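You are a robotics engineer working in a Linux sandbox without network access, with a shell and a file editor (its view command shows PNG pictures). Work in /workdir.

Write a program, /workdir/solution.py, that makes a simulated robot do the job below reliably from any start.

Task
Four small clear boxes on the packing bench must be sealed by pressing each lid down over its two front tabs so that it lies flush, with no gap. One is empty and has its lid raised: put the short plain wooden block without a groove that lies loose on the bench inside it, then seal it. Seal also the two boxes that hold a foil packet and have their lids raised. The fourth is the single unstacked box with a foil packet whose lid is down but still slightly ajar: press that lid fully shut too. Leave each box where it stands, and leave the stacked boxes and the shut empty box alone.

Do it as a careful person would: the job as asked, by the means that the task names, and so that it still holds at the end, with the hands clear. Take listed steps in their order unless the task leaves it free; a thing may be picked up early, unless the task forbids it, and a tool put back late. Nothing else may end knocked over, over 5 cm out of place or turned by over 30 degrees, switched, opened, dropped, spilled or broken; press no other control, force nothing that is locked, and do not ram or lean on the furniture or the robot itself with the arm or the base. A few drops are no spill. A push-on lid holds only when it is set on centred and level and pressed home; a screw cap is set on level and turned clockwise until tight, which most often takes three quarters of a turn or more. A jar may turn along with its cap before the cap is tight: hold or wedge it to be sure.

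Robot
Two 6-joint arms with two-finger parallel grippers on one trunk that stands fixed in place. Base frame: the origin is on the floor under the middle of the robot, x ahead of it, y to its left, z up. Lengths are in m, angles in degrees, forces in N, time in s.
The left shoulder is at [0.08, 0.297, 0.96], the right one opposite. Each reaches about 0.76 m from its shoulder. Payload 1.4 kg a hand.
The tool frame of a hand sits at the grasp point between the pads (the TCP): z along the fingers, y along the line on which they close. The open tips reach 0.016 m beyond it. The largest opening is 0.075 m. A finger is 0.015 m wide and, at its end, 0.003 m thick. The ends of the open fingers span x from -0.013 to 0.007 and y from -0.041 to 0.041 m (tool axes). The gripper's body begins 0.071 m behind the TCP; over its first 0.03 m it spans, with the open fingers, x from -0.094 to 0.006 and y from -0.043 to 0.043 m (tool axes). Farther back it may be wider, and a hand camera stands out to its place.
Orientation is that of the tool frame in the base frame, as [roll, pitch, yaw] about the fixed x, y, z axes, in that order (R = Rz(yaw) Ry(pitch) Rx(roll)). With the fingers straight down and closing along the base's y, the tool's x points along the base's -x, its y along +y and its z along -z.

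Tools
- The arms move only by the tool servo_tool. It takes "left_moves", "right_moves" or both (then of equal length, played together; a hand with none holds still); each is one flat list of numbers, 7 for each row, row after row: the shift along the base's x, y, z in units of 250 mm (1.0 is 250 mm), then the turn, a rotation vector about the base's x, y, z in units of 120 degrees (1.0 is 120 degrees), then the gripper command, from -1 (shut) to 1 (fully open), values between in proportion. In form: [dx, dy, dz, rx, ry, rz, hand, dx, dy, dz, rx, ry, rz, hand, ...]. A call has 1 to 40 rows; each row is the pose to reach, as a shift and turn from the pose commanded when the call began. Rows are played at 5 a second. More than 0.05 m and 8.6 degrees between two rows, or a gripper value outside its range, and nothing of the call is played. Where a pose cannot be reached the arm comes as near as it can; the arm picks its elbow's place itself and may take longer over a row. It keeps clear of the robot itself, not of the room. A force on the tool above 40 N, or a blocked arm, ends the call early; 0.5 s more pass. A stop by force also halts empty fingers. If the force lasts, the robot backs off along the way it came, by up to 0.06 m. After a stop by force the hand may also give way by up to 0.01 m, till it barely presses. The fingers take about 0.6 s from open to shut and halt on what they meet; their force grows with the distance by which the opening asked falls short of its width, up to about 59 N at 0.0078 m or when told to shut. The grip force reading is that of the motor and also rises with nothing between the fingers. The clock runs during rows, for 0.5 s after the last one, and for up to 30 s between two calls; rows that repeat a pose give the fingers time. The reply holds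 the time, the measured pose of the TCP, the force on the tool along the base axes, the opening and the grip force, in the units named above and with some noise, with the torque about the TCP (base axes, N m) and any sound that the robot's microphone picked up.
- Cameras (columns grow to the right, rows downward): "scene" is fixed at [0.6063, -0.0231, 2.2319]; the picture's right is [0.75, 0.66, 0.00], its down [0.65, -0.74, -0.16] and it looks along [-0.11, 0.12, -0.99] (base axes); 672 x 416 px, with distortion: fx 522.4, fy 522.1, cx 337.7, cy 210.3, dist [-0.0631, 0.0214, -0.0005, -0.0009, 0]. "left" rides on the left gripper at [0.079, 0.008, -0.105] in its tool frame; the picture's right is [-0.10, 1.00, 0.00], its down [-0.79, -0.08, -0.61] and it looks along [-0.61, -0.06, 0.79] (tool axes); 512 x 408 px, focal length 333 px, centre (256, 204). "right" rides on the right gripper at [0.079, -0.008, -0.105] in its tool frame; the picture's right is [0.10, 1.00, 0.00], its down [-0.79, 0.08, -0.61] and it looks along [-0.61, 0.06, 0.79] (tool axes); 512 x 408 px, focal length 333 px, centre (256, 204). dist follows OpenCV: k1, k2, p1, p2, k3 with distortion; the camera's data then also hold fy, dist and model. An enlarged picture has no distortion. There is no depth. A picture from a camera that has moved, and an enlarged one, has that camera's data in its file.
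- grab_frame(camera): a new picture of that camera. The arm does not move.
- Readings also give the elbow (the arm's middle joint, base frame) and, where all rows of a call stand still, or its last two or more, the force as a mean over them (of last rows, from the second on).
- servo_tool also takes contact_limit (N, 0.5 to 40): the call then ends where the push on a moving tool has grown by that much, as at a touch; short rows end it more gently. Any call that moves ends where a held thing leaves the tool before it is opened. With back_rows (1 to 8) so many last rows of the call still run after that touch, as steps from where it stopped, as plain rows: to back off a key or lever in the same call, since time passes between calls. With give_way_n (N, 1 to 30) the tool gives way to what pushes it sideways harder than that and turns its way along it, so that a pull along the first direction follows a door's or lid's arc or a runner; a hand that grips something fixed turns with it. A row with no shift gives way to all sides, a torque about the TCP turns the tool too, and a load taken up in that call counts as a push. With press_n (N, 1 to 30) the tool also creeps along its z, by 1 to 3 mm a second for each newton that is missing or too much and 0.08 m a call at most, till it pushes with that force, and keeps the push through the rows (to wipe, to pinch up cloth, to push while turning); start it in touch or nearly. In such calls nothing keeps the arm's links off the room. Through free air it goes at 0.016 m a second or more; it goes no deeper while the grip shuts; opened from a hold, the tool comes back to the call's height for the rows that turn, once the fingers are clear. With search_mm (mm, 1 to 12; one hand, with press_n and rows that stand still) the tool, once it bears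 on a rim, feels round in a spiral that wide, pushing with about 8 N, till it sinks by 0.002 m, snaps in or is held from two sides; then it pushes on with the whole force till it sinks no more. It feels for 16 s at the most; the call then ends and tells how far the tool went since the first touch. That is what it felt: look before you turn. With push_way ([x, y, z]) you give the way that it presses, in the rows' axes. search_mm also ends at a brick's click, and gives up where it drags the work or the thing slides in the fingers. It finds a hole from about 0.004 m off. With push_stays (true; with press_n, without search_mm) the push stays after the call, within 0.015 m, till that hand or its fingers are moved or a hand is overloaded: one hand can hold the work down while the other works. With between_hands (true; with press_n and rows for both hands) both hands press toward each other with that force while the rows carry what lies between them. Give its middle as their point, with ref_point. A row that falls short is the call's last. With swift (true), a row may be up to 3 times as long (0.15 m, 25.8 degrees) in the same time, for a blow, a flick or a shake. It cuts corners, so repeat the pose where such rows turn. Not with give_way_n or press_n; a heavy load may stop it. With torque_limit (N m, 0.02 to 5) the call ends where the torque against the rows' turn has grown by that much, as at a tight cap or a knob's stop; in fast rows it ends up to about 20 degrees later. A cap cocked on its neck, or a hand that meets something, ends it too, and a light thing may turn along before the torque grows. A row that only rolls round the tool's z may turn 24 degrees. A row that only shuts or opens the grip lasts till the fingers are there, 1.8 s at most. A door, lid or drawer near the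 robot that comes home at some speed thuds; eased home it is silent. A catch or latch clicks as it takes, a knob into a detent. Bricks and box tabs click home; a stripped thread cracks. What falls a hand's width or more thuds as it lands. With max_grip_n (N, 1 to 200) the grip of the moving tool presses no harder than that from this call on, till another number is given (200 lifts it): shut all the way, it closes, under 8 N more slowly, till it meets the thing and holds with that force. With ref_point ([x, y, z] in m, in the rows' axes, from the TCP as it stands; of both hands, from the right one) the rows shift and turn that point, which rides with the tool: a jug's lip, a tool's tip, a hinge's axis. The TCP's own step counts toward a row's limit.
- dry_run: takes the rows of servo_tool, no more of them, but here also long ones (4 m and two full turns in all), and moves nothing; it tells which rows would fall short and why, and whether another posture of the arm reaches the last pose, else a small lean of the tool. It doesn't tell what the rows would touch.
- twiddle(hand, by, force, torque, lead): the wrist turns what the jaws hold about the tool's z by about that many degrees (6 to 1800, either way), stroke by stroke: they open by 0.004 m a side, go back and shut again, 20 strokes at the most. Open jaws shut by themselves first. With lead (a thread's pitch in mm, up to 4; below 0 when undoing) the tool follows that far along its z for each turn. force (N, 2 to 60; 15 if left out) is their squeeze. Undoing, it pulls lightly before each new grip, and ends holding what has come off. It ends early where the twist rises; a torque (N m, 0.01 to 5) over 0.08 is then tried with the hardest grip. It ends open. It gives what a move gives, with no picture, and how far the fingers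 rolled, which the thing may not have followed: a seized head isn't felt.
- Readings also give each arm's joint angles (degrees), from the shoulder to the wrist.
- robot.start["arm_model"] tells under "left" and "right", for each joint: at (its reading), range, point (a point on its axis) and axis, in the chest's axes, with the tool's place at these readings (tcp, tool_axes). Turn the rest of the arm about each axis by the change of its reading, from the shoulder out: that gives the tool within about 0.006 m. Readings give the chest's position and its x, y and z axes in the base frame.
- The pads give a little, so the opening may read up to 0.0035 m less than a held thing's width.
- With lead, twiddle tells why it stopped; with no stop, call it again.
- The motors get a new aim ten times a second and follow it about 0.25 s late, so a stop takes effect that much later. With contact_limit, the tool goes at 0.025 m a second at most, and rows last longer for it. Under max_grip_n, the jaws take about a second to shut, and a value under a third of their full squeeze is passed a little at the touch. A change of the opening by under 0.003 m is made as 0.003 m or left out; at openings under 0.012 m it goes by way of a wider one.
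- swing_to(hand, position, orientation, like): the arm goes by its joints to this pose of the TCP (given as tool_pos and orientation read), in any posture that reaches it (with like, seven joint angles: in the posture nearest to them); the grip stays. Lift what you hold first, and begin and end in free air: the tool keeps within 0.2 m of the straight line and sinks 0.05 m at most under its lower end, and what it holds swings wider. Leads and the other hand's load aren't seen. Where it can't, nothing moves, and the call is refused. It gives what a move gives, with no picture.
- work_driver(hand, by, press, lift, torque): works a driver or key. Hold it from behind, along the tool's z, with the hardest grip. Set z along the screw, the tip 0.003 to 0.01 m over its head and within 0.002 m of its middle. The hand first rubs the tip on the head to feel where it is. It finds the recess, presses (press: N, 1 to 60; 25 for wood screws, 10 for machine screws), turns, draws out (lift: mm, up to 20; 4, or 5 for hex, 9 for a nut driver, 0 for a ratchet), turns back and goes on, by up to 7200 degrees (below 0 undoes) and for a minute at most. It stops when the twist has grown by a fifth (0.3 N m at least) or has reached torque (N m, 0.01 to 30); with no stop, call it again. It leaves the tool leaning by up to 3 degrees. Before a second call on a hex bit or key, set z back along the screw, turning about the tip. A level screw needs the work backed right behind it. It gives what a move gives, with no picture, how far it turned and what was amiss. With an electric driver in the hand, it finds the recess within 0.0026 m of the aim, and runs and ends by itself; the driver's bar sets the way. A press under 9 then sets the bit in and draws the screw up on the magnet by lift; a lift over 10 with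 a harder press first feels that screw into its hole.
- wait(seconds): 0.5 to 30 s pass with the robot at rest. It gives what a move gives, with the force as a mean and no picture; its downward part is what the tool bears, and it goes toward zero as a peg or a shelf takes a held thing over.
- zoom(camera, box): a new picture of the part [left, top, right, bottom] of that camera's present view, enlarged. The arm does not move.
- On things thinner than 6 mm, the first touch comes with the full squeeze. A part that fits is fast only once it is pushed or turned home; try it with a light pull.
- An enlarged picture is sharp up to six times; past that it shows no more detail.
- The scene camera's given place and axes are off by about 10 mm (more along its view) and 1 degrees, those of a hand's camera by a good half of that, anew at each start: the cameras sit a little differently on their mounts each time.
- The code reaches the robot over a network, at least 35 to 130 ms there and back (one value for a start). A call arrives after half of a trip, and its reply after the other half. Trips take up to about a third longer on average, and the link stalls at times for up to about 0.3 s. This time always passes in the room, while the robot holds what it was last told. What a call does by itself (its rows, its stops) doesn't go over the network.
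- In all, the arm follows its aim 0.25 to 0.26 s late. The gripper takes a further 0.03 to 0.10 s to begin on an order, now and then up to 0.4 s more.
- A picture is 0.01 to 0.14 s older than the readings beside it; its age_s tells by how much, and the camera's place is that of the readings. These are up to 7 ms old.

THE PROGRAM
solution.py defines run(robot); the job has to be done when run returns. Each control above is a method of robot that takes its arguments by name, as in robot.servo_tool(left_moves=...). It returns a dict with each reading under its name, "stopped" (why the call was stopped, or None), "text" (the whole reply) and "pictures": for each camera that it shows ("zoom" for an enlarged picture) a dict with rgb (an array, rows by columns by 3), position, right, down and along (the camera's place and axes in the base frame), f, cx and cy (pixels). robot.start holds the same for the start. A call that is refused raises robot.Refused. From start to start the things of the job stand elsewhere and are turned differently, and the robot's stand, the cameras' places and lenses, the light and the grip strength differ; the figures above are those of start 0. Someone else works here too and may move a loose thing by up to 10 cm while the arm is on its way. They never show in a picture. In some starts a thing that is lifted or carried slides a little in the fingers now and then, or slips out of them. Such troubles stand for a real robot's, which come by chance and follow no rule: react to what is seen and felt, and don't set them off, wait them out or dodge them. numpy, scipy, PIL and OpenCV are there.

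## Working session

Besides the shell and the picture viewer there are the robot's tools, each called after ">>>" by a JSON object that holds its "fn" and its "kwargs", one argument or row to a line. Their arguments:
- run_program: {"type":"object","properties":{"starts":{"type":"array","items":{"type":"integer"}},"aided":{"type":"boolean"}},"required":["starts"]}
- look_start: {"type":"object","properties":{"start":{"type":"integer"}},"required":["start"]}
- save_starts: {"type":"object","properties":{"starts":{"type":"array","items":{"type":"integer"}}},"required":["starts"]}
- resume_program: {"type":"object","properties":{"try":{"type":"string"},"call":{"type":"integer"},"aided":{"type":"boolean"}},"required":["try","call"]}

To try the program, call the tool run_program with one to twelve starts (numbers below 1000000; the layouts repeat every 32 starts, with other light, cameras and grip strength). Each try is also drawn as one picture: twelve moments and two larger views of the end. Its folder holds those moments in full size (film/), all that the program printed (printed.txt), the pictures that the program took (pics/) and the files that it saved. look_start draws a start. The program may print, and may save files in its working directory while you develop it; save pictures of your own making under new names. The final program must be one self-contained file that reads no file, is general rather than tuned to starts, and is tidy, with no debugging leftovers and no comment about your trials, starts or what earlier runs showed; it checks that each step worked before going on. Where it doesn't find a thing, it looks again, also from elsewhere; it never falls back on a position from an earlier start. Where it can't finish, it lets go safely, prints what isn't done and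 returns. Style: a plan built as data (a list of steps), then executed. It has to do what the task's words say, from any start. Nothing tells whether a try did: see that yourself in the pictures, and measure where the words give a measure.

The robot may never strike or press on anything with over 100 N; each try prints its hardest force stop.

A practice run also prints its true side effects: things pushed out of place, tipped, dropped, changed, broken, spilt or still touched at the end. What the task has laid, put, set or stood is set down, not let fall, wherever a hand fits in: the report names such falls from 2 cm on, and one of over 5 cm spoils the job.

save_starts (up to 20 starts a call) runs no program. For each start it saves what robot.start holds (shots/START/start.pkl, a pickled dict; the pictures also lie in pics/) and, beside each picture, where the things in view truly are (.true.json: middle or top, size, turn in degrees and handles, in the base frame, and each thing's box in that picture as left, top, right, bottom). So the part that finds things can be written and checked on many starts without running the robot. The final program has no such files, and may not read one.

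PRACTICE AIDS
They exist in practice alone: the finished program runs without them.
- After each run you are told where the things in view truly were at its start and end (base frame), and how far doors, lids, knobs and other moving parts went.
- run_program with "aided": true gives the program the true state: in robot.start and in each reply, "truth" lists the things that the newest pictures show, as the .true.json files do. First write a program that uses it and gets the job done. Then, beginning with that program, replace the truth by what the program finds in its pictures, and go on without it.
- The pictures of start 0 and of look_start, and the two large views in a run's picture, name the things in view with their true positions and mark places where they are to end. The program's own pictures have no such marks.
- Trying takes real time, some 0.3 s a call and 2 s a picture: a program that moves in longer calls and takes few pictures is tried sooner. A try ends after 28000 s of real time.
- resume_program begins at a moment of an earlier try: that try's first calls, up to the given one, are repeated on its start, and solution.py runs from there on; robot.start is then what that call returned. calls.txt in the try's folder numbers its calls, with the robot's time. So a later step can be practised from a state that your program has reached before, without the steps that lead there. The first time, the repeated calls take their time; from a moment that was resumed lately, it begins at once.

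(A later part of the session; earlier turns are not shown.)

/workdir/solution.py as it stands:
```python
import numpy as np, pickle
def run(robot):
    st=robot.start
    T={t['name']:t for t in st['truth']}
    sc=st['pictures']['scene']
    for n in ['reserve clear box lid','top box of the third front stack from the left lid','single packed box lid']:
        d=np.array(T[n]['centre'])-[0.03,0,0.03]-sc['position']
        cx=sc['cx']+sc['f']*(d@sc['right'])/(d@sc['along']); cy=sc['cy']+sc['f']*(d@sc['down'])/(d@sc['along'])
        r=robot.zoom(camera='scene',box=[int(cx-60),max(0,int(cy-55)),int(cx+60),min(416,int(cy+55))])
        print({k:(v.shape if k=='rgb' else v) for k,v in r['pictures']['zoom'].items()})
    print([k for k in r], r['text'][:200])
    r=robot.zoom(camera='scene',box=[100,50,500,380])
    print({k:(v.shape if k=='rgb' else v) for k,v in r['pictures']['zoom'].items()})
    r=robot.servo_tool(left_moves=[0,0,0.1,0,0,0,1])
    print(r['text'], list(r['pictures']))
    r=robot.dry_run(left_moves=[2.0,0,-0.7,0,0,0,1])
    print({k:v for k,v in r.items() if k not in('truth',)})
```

View /workdir/pics/z.png

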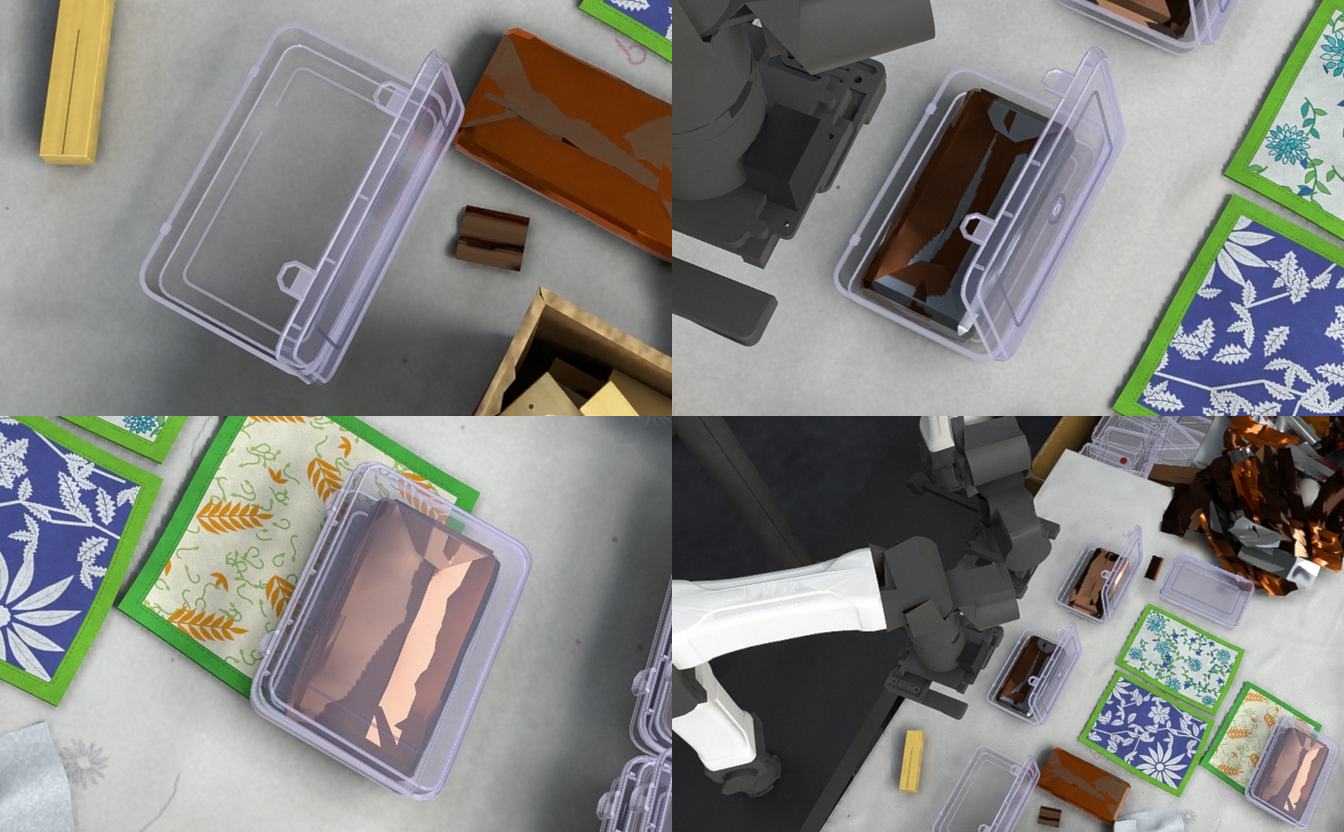

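```bash
mkdir -p /workdir/dev && cd /workdir/dev && cat > core0.py <<'E'
import numpy as np, pickle
from scipy.spatial.transform import Rotation as Rot
np.set_printoptions(precision=4,suppress=True,linewidth=200)
UP=np.array([0,0,1.])
def unit(v):
    v=np.asarray(v,float); return v/np.linalg.norm(v,axis=-1,keepdims=True)
def heading(a): return np.array([np.cos(a),np.sin(a),0.])
def turn(v): return Rot.from_rotvec(v).as_matrix()
def frame(z,xhint):
    z=unit(z); x=unit(np.asarray(xhint,float)-np.dot(xhint,z)*z); return np.column_stack([x,np.cross(z,x),z])
class Kin:
    def __init__(s,model,chest):
        s.at=np.radians(model['at']); s.rng=np.radians(model['range'])
        s.pt=np.array(model['point'])+chest; s.ax=np.array(model['axis'],float)
        s.tcp=np.array(model['tcp'])+chest; s.R0=Rot.from_matrix(np.array(model['tool_axes']).T).as_matrix()
        p,a=s.pt,s.ax
        s.base=p[0]; u=unit(np.cross(a[1],UP)); s.az0=np.arctan2(u[1],u[0])
        s.off=(p[1]-p[0])@u; s.zs=p[1][2]
        s.w=p[5]+a[5]*((p[6]-p[5])@a[5])
        links=[p[3]-p[1],p[4]-p[3],s.w-p[4]]
        s.L=[np.hypot(l@u,l[2]) for l in links]; s.ph0=np.array([np.arctan2(l@u,l[2])%(2*np.pi) for l in links]); s.ph0[0]=np.arctan2(links[0]@u,links[0][2])
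        s.tool=s.R0.T@(s.tcp-s.w)
        s.sg=np.array([a[0][2],0,0,0,0,np.sign(a[5]@u),np.sign(a[6]@s.R0[:,2])])
        s.q0=np.zeros(7); s.q0=s.at-s.raw(s.tcp,s.R0)[0]
    def raw(s,p,R):
        w=p-R@s.tool; d=w-s.base; az=np.arctan2(d[1],d[0]); u=heading(az); v=np.cross(UP,u)
        z=R[:,2]; ph=np.arctan2(z@u,z[2])%(2*np.pi); side=np.arcsin(np.clip(z@v,-1,1))
        r=d@u-s.off-s.L[2]*np.sin(ph); h=w[2]-s.zs-s.L[2]*np.cos(ph); D=np.hypot(r,h)
        bend=np.arccos(np.clip((D*D-s.L[0]**2-s.L[1]**2)/(2*s.L[0]*s.L[1]),-1,1))
        a1=np.arctan2(r,h)-np.arctan2(s.L[1]*np.sin(bend),s.L[0]+s.L[1]*np.cos(bend))
        k=-np.cos(ph)*u+np.sin(ph)*UP
        roll=np.arctan2(np.cross(-k,R[:,0])@z,-k@R[:,0])
        return np.array([az*s.sg[0],a1,0,bend,ph-a1-bend,side*s.sg[5],roll*s.sg[6]]),s.L[0]+s.L[1]-D
    def ik(s,p,R):
        q,slack=s.raw(p,R); q=q+s.q0
        m=np.delete(np.minimum(q-s.rng[:,0],s.rng[:,1]-q),2).min()
        return q,np.degrees(m),slack
    def fk(s,q):
        p,R=s.tcp,s.R0
        for i in (6,5,4,3,1,0):
            T=turn(unit(s.ax[i])*(q[i]-s.at[i])); p=s.pt[i]+T@(p-s.pt[i]); R=T@R
        return p,R
class Arm:
    def __init__(s,robot,side):
        s.robot=robot; s.side=side; s.kin=Kin(robot.start['arm_model'][side],np.array(robot.start['chest position']))
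        s.read(robot.start); s.cp,s.cR=s.p.copy(),s.R.copy(); s.grip=1.
    def read(s,r):
        k=s.side; s.p=np.array(r[k+'_tool_pos']); s.R=Rot.from_euler('xyz',r[k+'_orientation'],degrees=True).as_matrix()
        s.q=np.radians(r[k+'_joint angles']); s.F=np.array(r[k+'_force']); s.w=r[k+'_width']; s.r=r
    def play(s,poses,grip=None,**kw):
        if grip is not None: s.grip=grip
        for i in range(0,len(poses),40):
            rows=[]
            for p,R in poses[i:i+40]:
                rows+=list((p-s.cp)/.25)+list(Rot.from_matrix(R@s.cR.T).as_rotvec()/np.radians(120))+[s.grip]
            r=s.robot.servo_tool(**{s.side+'_moves':[float(x) for x in rows]},**kw); s.read(r)
            if r['stopped']:
                s.cp,s.cR=s.p.copy(),s.R.copy(); break
            s.cp,s.cR=p.copy(),R.copy()
        return r
    def line(s,p,R=None,step=.03,**kw):
        R=s.cR if R is None else R; p=np.asarray(p,float)
        rv=Rot.from_matrix(R@s.cR.T).as_rotvec()
        n=int(max(np.linalg.norm(p-s.cp)/step,np.degrees(np.linalg.norm(rv))/7,0))+1
        return s.play([(s.cp+(p-s.cp)*t,turn(rv*t)@s.cR) for t in np.arange(1,n+1)/n],**kw)
    def joint(s,p,R,**kw):
        p=np.asarray(p,float)
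        q0=s.kin.ik(s.cp,s.cR)[0]; q1,m,sl=s.kin.ik(p,R)
        if m<0 or sl<0: print('unreachable',p,np.degrees(q1),sl)
        n=int(max(np.degrees(np.abs(q1-q0)).max()/3.5,np.linalg.norm(p-s.cp)/.03))+2
        return s.play([s.kin.fk(q0+(q1-q0)*t) for t in np.arange(1,n)/n]+[(p,R)],**kw)
    def log(s,tag):
        r=s.r
        print(tag,'t',r['t'],'p',s.p,'cmd-p',np.round((s.cp-s.p)*1000,1),'dR',np.round(np.degrees(Rot.from_matrix(s.cR@s.R.T).as_rotvec()),1),'F',s.F,'w',s.w,'stop',r['stopped'],{k:v for k,v in r.items() if 'sound' in k or 'hear' in k})
E
cat > t_ik.py <<'E'
from core0 import *
st=pickle.load(open('../shots/0/start.pkl','rb'))
for side in ['left','right']:
    k=Kin(st['arm_model'][side],np.array(st['chest position']))
    print(k.L,k.tool,k.off,np.degrees(k.q0),k.sg)
    rng=np.random.default_rng(0)
    for i in range(4):
        q=k.at+rng.normal(size=7)*.5; q[2]=0
        p,R=k.fk(q); print(np.degrees(k.ik(p,R)[0]-q))
E
python3 t_ik.py
```

```text
[np.float64(0.2639894078128592), np.float64(0.2521601417684469), np.float64(0.07400710996835592)] [0.0439 0.     0.1664] 0.019983242863308704 [ -0.0051  -0.0086   0.      13.7803 -13.7664  90.0022  -0.002 ] [-1.  0.  0.  0.  0.  1. -1.]
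[-0.002   0.0048  0.     -0.006   0.002   0.0011 -0.0022]
[ 0.0041 -0.0071  0.      0.0101 -0.0226  0.0061  0.0157]
[ 0.0043  0.0011  0.     -0.0011  0.0057  0.0033  0.0049]
[ 0.0027 -0.005   0.      0.0018 -0.0003 -0.0014  0.0034]
[np.float64(0.2640109088560208), np.float64(0.25228073528275674), np.float64(0.07400675945782201)] [ 0.044  -0.      0.1663] 0.020002441670481444 [  0.0028   0.0198   0.      13.7313 -13.747   89.996    0.0017] [ 1.  0.  0.  0.  0. -1.  1.]
[-0.0006  0.0023  0.     -0.0005 -0.0027  0.0003 -0.0004]
[-0.0024  0.0021  0.      0.0007  0.0097 -0.004  -0.0101]
[-0.0025 -0.0013  0.      0.0008 -0.0028 -0.0021 -0.0027]
[-0.0024 -0.001   0.     -0.0056  0.0098  0.0001 -0.0032]
```

```bash
cd /workdir/dev && cat > e1.py <<'E'
def tr(r,key):
    for t in r['truth']:
        if t['name'].startswith(key) and 'pivot' in t: return t
def zoom_at(robot,P,half=.2):
    sc=robot.start['pictures']['scene']; d=np.array(P)-sc['position']; z=d@sc['along']
    cx=sc['cx']+sc['f']*(d@sc['right'])/z; cy=sc['cy']+sc['f']*(d@sc['down'])/z; h=sc['f']*half/z
    return robot.zoom(camera='scene',box=[max(0,int(cx-h)),max(0,int(cy-h*.62)),min(672,int(cx+h)),min(416,int(cy+h*.62))])
def run(robot):
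    L=Arm(robot,'left'); R=Arm(robot,'right')
    A=tr(robot.start,'top box of the fourth')
    piv=np.array(A['pivot']); ax=unit(A['axis']); back=np.cross(ax,UP)
    print(piv,ax,back)
    R.joint([.55,-.15,1.15],frame([1,.3,0],[0,0,-1]),grip=1); R.log('shape1'); zoom_at(robot,R.p-.1*R.R[:,2])
    R.joint([.55,-.15,1.15],frame([1,.3,0],[0,1,0])); R.log('shape2'); zoom_at(robot,R.p-.1*R.R[:,2])
    R.joint([.3,-.35,1.0],frame([0,0,-1],[-1,0,0]))
    D=frame([0,0,-1],-back)
    L.joint(piv-.17*back+[0,0,.2],D,grip=1); L.log('look'); robot.grab_frame(camera='left')
    L.line(piv+.03*back+[0,0,.17],grip=-1); L.log('above'); robot.grab_frame(camera='left')
    def pt(a,r=.085,n=.012):
        a=np.radians(a); return piv+r*(-np.cos(a)*back+np.sin(a)*UP)+n*(np.sin(a)*back+np.cos(a)*UP)+.016*UP
    L.line(pt(95)); L.log('behind')
    for a in [75,60,45,30,15]:
        L.line(pt(a),step=.015); L.log('a%d'%a); r=zoom_at(robot,piv); print('    ',tr(r,'top box of the fourth'))
    robot.grab_frame(camera='left')
    P=piv-.09*back
    L.line(P+[0,0,.045],step=.01); L.log('pre')
    for k in range(14):
        L.line(P+[0,0,.04-.004*k],step=.01); L.log('p%d'%k)
        if L.F[2]>30 or L.r['stopped']: break
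        print([l for l in L.r['text'].split('\n') if not l.startswith(('left_','right_','t:','chest','left joints'))], (tr(L.r,'top box of the fourth') or {}).get('now'))
    L.line(P+[0,0,.1]); L.log('up'); r=zoom_at(robot,piv); print('    ',tr(r,'top box of the fourth'))
    L.joint(piv-.17*back+[0,0,.15],D,grip=1); L.log('look'); robot.grab_frame(camera='left')
E
cat core0.py e1.py > ../solution.py
```

```text
(no output)
```

>>> {"fn": "run_program", "kwargs": {
  "starts": [6],
  "aided": true
}}

```text
start 6: the program ran to its end; ended at 47 s after 40 calls; force stops 0; side effects: none; picture: runs/005_start6/film.png
truly, at the start (base frame, m): highest block of the red basin middle [0.231, -0.183, 0.771], turned 112.0 degrees; reserve clear box top [0.369, -0.195, 0.763], turned -93.0 degrees; reserve clear box lid middle [0.422, -0.198, 0.841], turned to 85.0 degrees (shut 0.0, open 175.0); top box of the fourth front stack from the left li middle [0.431, 0.242, 0.841], turned to 80.0 degrees (shut 0.0, open 175.0); top box of the third front stack from the left lid middle [0.399, 0.023, 0.841], turned to 80.0 degrees (shut 0.0, open 175.0); single packed box lid middle [0.793, 0.04, 0.801], turned to 3.8 degrees (shut 0.0, open 175.0); boxed foil packet middle [0.348, 0.026, 0.775], turned -93.0 degrees; top box of the third front stack from the left middle [0.348, 0.026, 0.773], turned -93.0 degrees; reserve clear box middle [0.367, -0.195, 0.773], turned -93.0 degrees; boxed foil packet middle [0.385, 0.244, 0.775], turned -93.0 degrees; top box of the fourth front stack from the left middle [0.38, 0.245, 0.773], turned -93.0 degrees; square foil scrap middle [0.469, -0.173, 0.763], its own corners [[0.482, -0.155, 0.76], [0.449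, -0.163, 0.76], [0.455, -0.19, 0.764], [0.488, -0.183, 0.765]], 100% lying open; loose foil packet middle [0.499, -0.109, 0.771], turned -4.0 degrees; half-round grooved block middle [0.577, -0.277, 0.9], turned 154.0 degrees; grooved block middle [0.591, -0.249, 0.869], turned -5.0 degrees; blue flowered mat middle [0.563, 0.018, 0.762], its own corners [[0.479, 0.101, 0.762], [0.463, -0.043, 0.762], [0.646, -0.064, 0.762], [0.662, 0.08, 0.762]], 100% lying open
truly, at the end (base frame, m): highest block of the red basin middle [0.231, -0.183, 0.771], turned 112.0 degrees; reserve clear box top [0.369, -0.195, 0.763], turned -93.0 degrees; reserve clear box lid middle [0.422, -0.198, 0.841], turned to 85.0 degrees (shut 0.0, open 175.0); top box of the fourth front stack from the left li middle [0.38, 0.245, 0.794], turned to -0.0 degrees (shut 0.0, open 175.0); top box of the third front stack from the left lid middle [0.399, 0.023, 0.841], turned to 80.0 degrees (shut 0.0, open 175.0); single packed box lid middle [0.793, 0.04, 0.801], turned to 3.8 degrees (shut 0.0, open 175.0); boxed foil packet middle [0.385, 0.244, 0.775], turned -93.0 degrees; top box of the fourth front stack from the left middle [0.38, 0.245, 0.773], turned -93.0 degrees; half-round grooved block middle [0.53, -0.37, 0.9], turned -104.0 degrees; long foil scrap middle [0.468, 0.325, 0.761], its own corners [[0.456, 0.352, 0.76], [0.457, 0.297, 0.76], [0.48, 0.298, 0.76], [0.479, 0.353, 0.76]], 100% lying open; reserve clear box middle [0.367, -0.195, 0.773], turned -93.0 degrees; boxed foil packet middle [0.348, 0.026, 0.775], turned -93.0 degrees; top box of the third front stack from the left middle [0.348, 0.026, 0.773], turned -93.0 degrees; grooved block middle [0.537, -0.477, 0.885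], turned -113.0 degrees; half-round grooved block middle [0.572, -0.307, 0.882], turned 143.0 degrees; half-round grooved block middle [0.577, -0.277, 0.9], turned 154.0 degrees
truly, parts that move: reserve clear box lid turns from 0 (shut) to 175 (open) degrees: 85 at the start, 85 to 85 on the way, 85 at the end; top box of the fourth front stack from the left li turns from 0 (shut) to 175 (open) degrees: 80 at the start, -0 to 80 on the way, -0 at the end; top box of the third front stack from the left lid turns from 0 (shut) to 175 (open) degrees: 80 at the start, 80 to 80 on the way, 80 at the end; single packed box lid turns from 0 (shut) to 175 (open) degrees: 3.8 at the start, 3.8 to 3.8 on the way, 3.8 at the end; empty clear box lid turns from 0 (shut) to 175 (open) degrees: 0 at the start, 0 to 0 on the way, 0 at the end
.247, 0.798]], 'moves': 'turns', 'axis': [0.05, 1.0, 0.0], 'pivot': [0.434, 0.242, 0.787], 'now': 3.8, 'shut_open': [0.0, 175.0]}
pre t 32.5 p [0.3435 0.2492 0.8301] cmd-p [ 0.6 -2.7  1.9] dR [-0.3 -0.7  0.1] F [ 3.4 -0.1 -0.8] w 0.0 stop None {}
p0 t 33.3 p [0.3449 0.2477 0.8275] cmd-p [-0.8 -1.2 -0.5] dR [-0.2 -0.1  0.1] F [0.8 0.3 1.6] w 0.0 stop None {}
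[] 3.8
p1 t 34.1 p [0.3452 0.2475 0.8254] cmd-p [-1.1 -1.  -2.4] dR [-0.2  0.3  0.1] F [1.  0.3 1.4] w 0.0 stop None {}
[] 3.8
p2 t 34.9 p [0.3462 0.2476 0.823 ] cmd-p [-2.1 -1.1 -4. ] dR [-0.2  0.5  0. ] F [1.4 0.2 1.1] w 0.0 stop None {}
[] 3.8
p3 t 35.6 p [0.3456 0.2481 0.8187] cmd-p [-1.5 -1.6 -3.7] dR [-0.2  0.5  0. ] F [0.3 0.5 1.3] w 0.0 stop None {}
[] 3.8
p4 t 36.4 p [0.3454 0.2475 0.8166] cmd-p [-1.3 -1.  -5.6] dR [-0.2  0.3  0. ] F [-0.4  1.4  4.2] w 0.0 stop None {}
[] 3.2
p5 t 37.2 p [0.3452 0.2477 0.8161] cmd-p [-1.1 -1.2 -9.1] dR [-0.2  0.3  0. ] F [ 1.  -0.2  5.2] w 0.0 stop None {}
[] 2.8
p6 t 38.0 p [0.3452 0.248  0.8148] cmd-p [ -1.1  -1.5 -11.8] dR [-0.2  0.3  0. ] F [2.  0.8 7.6] w 0.0 stop None {}
[] 2.1
p7 t 38.7 p [0.3452 0.2479 0.8139] cmd-p [ -1.1  -1.4 -14.9] dR [-0.2  0.3  0. ] F [ 1.9 -0.1  9.8] w 0.0 stop None {}
[] 1.7
p8 t 39.5 p [0.3446 0.2474 0.8113] cmd-p [ -0.5  -0.9 -16.3] dR [-0.2  0.2  0.1] F [-1.  -0.4 11.3] w 0.0 stop None {'heard': 'click'}
['heard: click'] -0.0
p9 t 40.3 p [0.3446 0.2475 0.8111] cmd-p [ -0.5  -1.  -20.1] dR [-0.2  0.2  0. ] F [-0.3  0.2 14.6] w 0.0 stop None {}
[] -0.0
p10 t 41.0 p [0.3446 0.2474 0.811 ] cmd-p [ -0.5  -0.9 -24. ] dR [-0.2  0.2  0.1] F [-0.9  1.6 17.5] w 0.0 stop None {}
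[] -0.0
p11 t 41.8 p [0.3447 0.2475 0.8108] cmd-p [ -0.6  -1.  -27.8] dR [-0.2  0.2  0. ] F [-3.5  1.  19.8] w 0.0 stop None {}
[] -0.0
p12 t 42.6 p [0.3449 0.2475 0.8105] cmd-p [ -0.8  -1.  -31.5] dR [-0.2  0.1  0. ] F [-3.7  1.  22.1] w 0.0 stop None {}
[] -0.0
p13 t 43.3 p [0.3449 0.2475 0.8103] cmd-p [ -0.8  -1.  -35.3] dR [-0.2  0.1  0. ] F [-4.3  0.7 25.4] w 0.0 stop None {}
[] -0.0
up t 44.7 p [0.3419 0.248  0.8822] cmd-p [ 2.2 -1.5  4.8] dR [-0.3 -0.7  0. ] F [ 0.5  1.3 -3.2] w 0.0 stop None {}
     {'name': 'top box of the fourth front stack from the left li', 'centre': [0.38, 0.245, 0.794], 'handles': [[0.33, 0.247, 0.791]], 'moves': 'turns', 'axis': [0.05, 1.0, 0.0], 'pivot': [0.434, 0.242, 0.787], 'now': -0.0, 'shut_open': [0.0, 175.0]}
look t 46.8 p [0.2667 0.2504 0.9361] cmd-p [-2.5  0.1  0.9] dR [0.  0.3 0.1] F [3.2 0.6 1.2] w 0.0749 stop None {}
```

```bash
cd /workdir; head -22 runs/005_start6/printed.txt | cut -c1-260 | sed -e "s/'name.*'pivot'/piv/"; cat > dev/mont.py <<'E'
import sys,glob
from PIL import Image
out=sys.argv[1]; cols=int(sys.argv[2]); w=int(sys.argv[3]); fs=sys.argv[4:]
ims=[Image.open(f).convert('RGB') for f in fs]
ims=[i.resize((w,int(i.height*w/i.width)),Image.LANCZOS) if i.width!=w else i for i in ims]
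h=max(i.height for i in ims)
W=Image.new('RGB',(w*cols,h*((len(ims)+cols-1)//cols)))
for k,i in enumerate(ims): W.paste(i,((k%cols)*w,(k//cols)*h))
W.save(out)
E
ls runs/005_start6/pics/*.png | xargs -n1 basename | tr '\n' ' '; python3 dev/mont.py pics/z.png 2 672 $(ls runs/005_start6/pics/*zoom.png | head -6); python3 dev/mont.py pics/h.png 2 512 $(ls runs/005_start6/pics/*left.png | tail -4)
```

```text
[0.434 0.242 0.787] [0.0499 0.9988 0.    ] [ 0.9988 -0.0499  0.    ]
shape1 t 6.8 p [ 0.5518 -0.1471  1.1452] cmd-p [-1.8 -2.9  4.8] dR [ 0.1 -1.  -0.1] F [3.8 2.3 0.5] w 0.0749 stop None {}
shape2 t 12.8 p [ 0.5483 -0.1492  1.1555] cmd-p [ 1.7 -0.8 -5.5] dR [ 0.3  0.7 -0. ] F [-3.   0.   0.3] w 0.0749 stop None {}
look t 23.0 p [0.2648 0.2505 0.9872] cmd-p [-0.6 -0.  -0.2] dR [-0.3 -0.1 -0.2] F [ 5.1 -1.5  3.2] w 0.0749 stop None {}
above t 25.1 p [0.4612 0.2411 0.9616] cmd-p [ 2.8 -0.6 -4.6] dR [-0.3  0.2 -0.2] F [-12.3   1.6  -4.4] w 0.0 stop None {}
behind t 26.3 p [0.4536 0.2408 0.8833] cmd-p [-0.3  0.2  3.3] dR [-0.3 -0.7 -0.1] F [ 6.1 -1.2  1.1] w 0.0 stop None {}
a75 t 27.3 p [0.4244 0.2443 0.8853] cmd-p [-0.8 -1.8  2.9] dR [-0.3 -0.6  0. ] F [ 6.8 -0.2 -0.2] w 0.0 stop None {}
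     {piv: [0.434, 0.242, 0.787], 'now': 68.5, 'shut_open': [0.0, 175.0]}
a60 t 28.3 p [0.4025 0.2457 0.8801] cmd-p [-0.6 -2.1  2.5] dR [-0.3 -0.6  0. ] F [ 6.7 -0.8 -0.1] w 0.0 stop None {}
     {piv: [0.434, 0.242, 0.787], 'now': 3.7, 'shut_open': [0.0, 175.0]}
a45 t 29.4 p [0.3826 0.2478 0.8689] cmd-p [-0.2 -3.2  2.7] dR [-0.3 -0.6  0.1] F [ 5.4 -0.5  0.2] w 0.0 stop None {}
     {piv: [0.434, 0.242, 0.787], 'now': 3.8, 'shut_open': [0.0, 175.0]}
a30 t 30.4 p [0.3654 0.2475 0.8538] cmd-p [ 1.1 -2.1  2.1] dR [-0.3 -0.7  0.1] F [5.  0.3 0. ] w 0.0 stop None {}
     {piv: [0.434, 0.242, 0.787], 'now': 3.8, 'shut_open': [0.0, 175.0]}
a15 t 31.4 p [0.3539 0.248  0.8347] cmd-p [ 1.2 -2.1  1.9] dR [-0.3 -0.6  0.1] F [ 5.8 -0.2 -0.8] w 0.0 stop None {}
     {piv: [0.434, 0.242, 0.787], 'now': 3.8, 'shut_open': [0.0, 175.0]}
pre t 32.5 p [0.3435 0.2492 0.8301] cmd-p [ 0.6 -2.7  1.9] dR [-0.3 -0.7  0.1] F [ 3.4 -0.1 -0.8] w 0.0 stop None {}
p0 t 33.3 p [0.3449 0.2477 0.8275] cmd-p [-0.8 -1.2 -0.5] dR [-0.2 -0.1  0.1] F [0.8 0.3 1.6] w 0.0 stop None {}
[] 3.8
p1 t 34.1 p [0.3452 0.2475 0.8254] cmd-p [-1.1 -1.  -2.4] dR [-0.2  0.3  0.1] F [1.  0.3 1.4] w 0.0 stop None {}
[] 3.8
p2 t 34.9 p [0.3462 0.2476 0.823 ] cmd-p [-2.1 -1.1 -4. ] dR [-0.2  0.5  0. ] F [1.4 0.2 1.1] w 0.0 stop None {}
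000_left.png 000_right.png 000_scene.png 003_zoom.png 006_zoom.png 010_left.png 012_left.png 016_zoom.png 018_zoom.png 020_zoom.png 022_zoom.png 025_zoom.png 026_left.png 045_zoom.png 047_left.png 
```

View /workdir/pics/z.png

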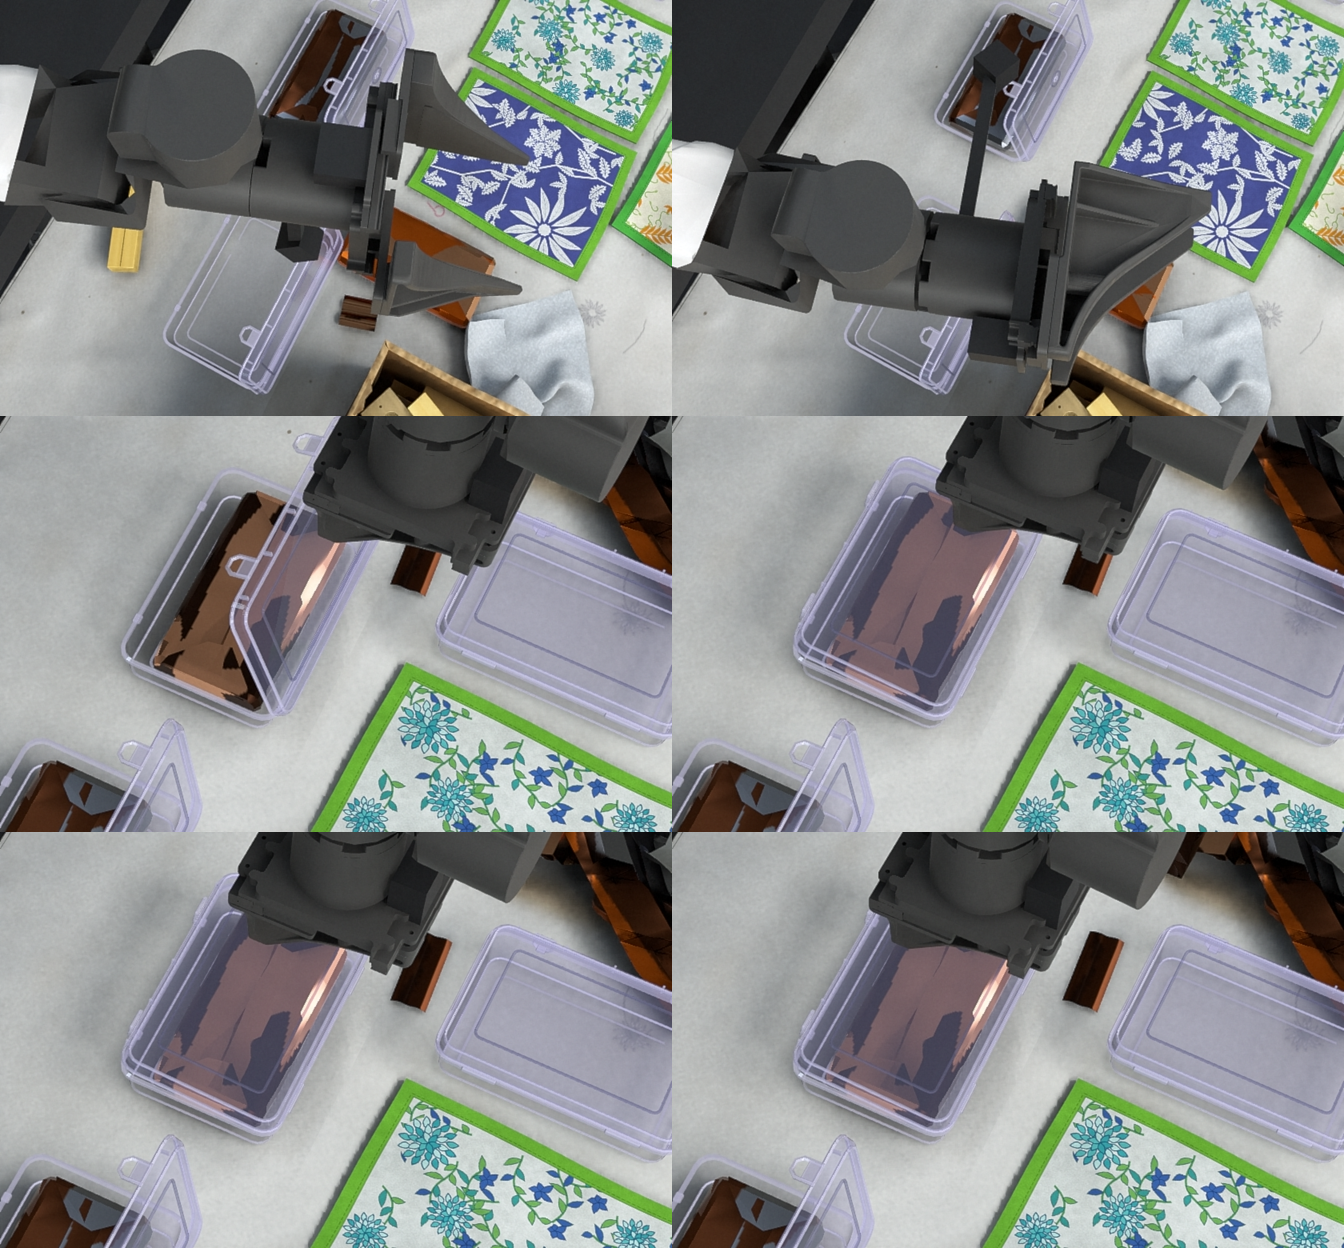

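View /workdir/pics/h.png

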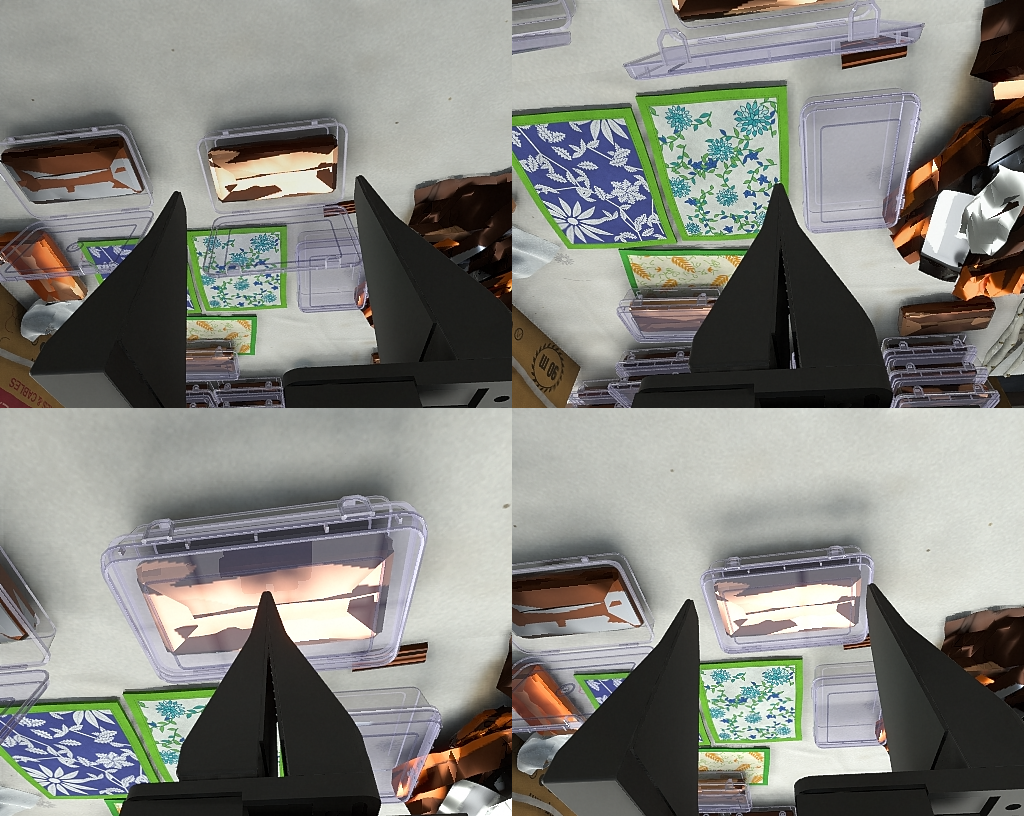

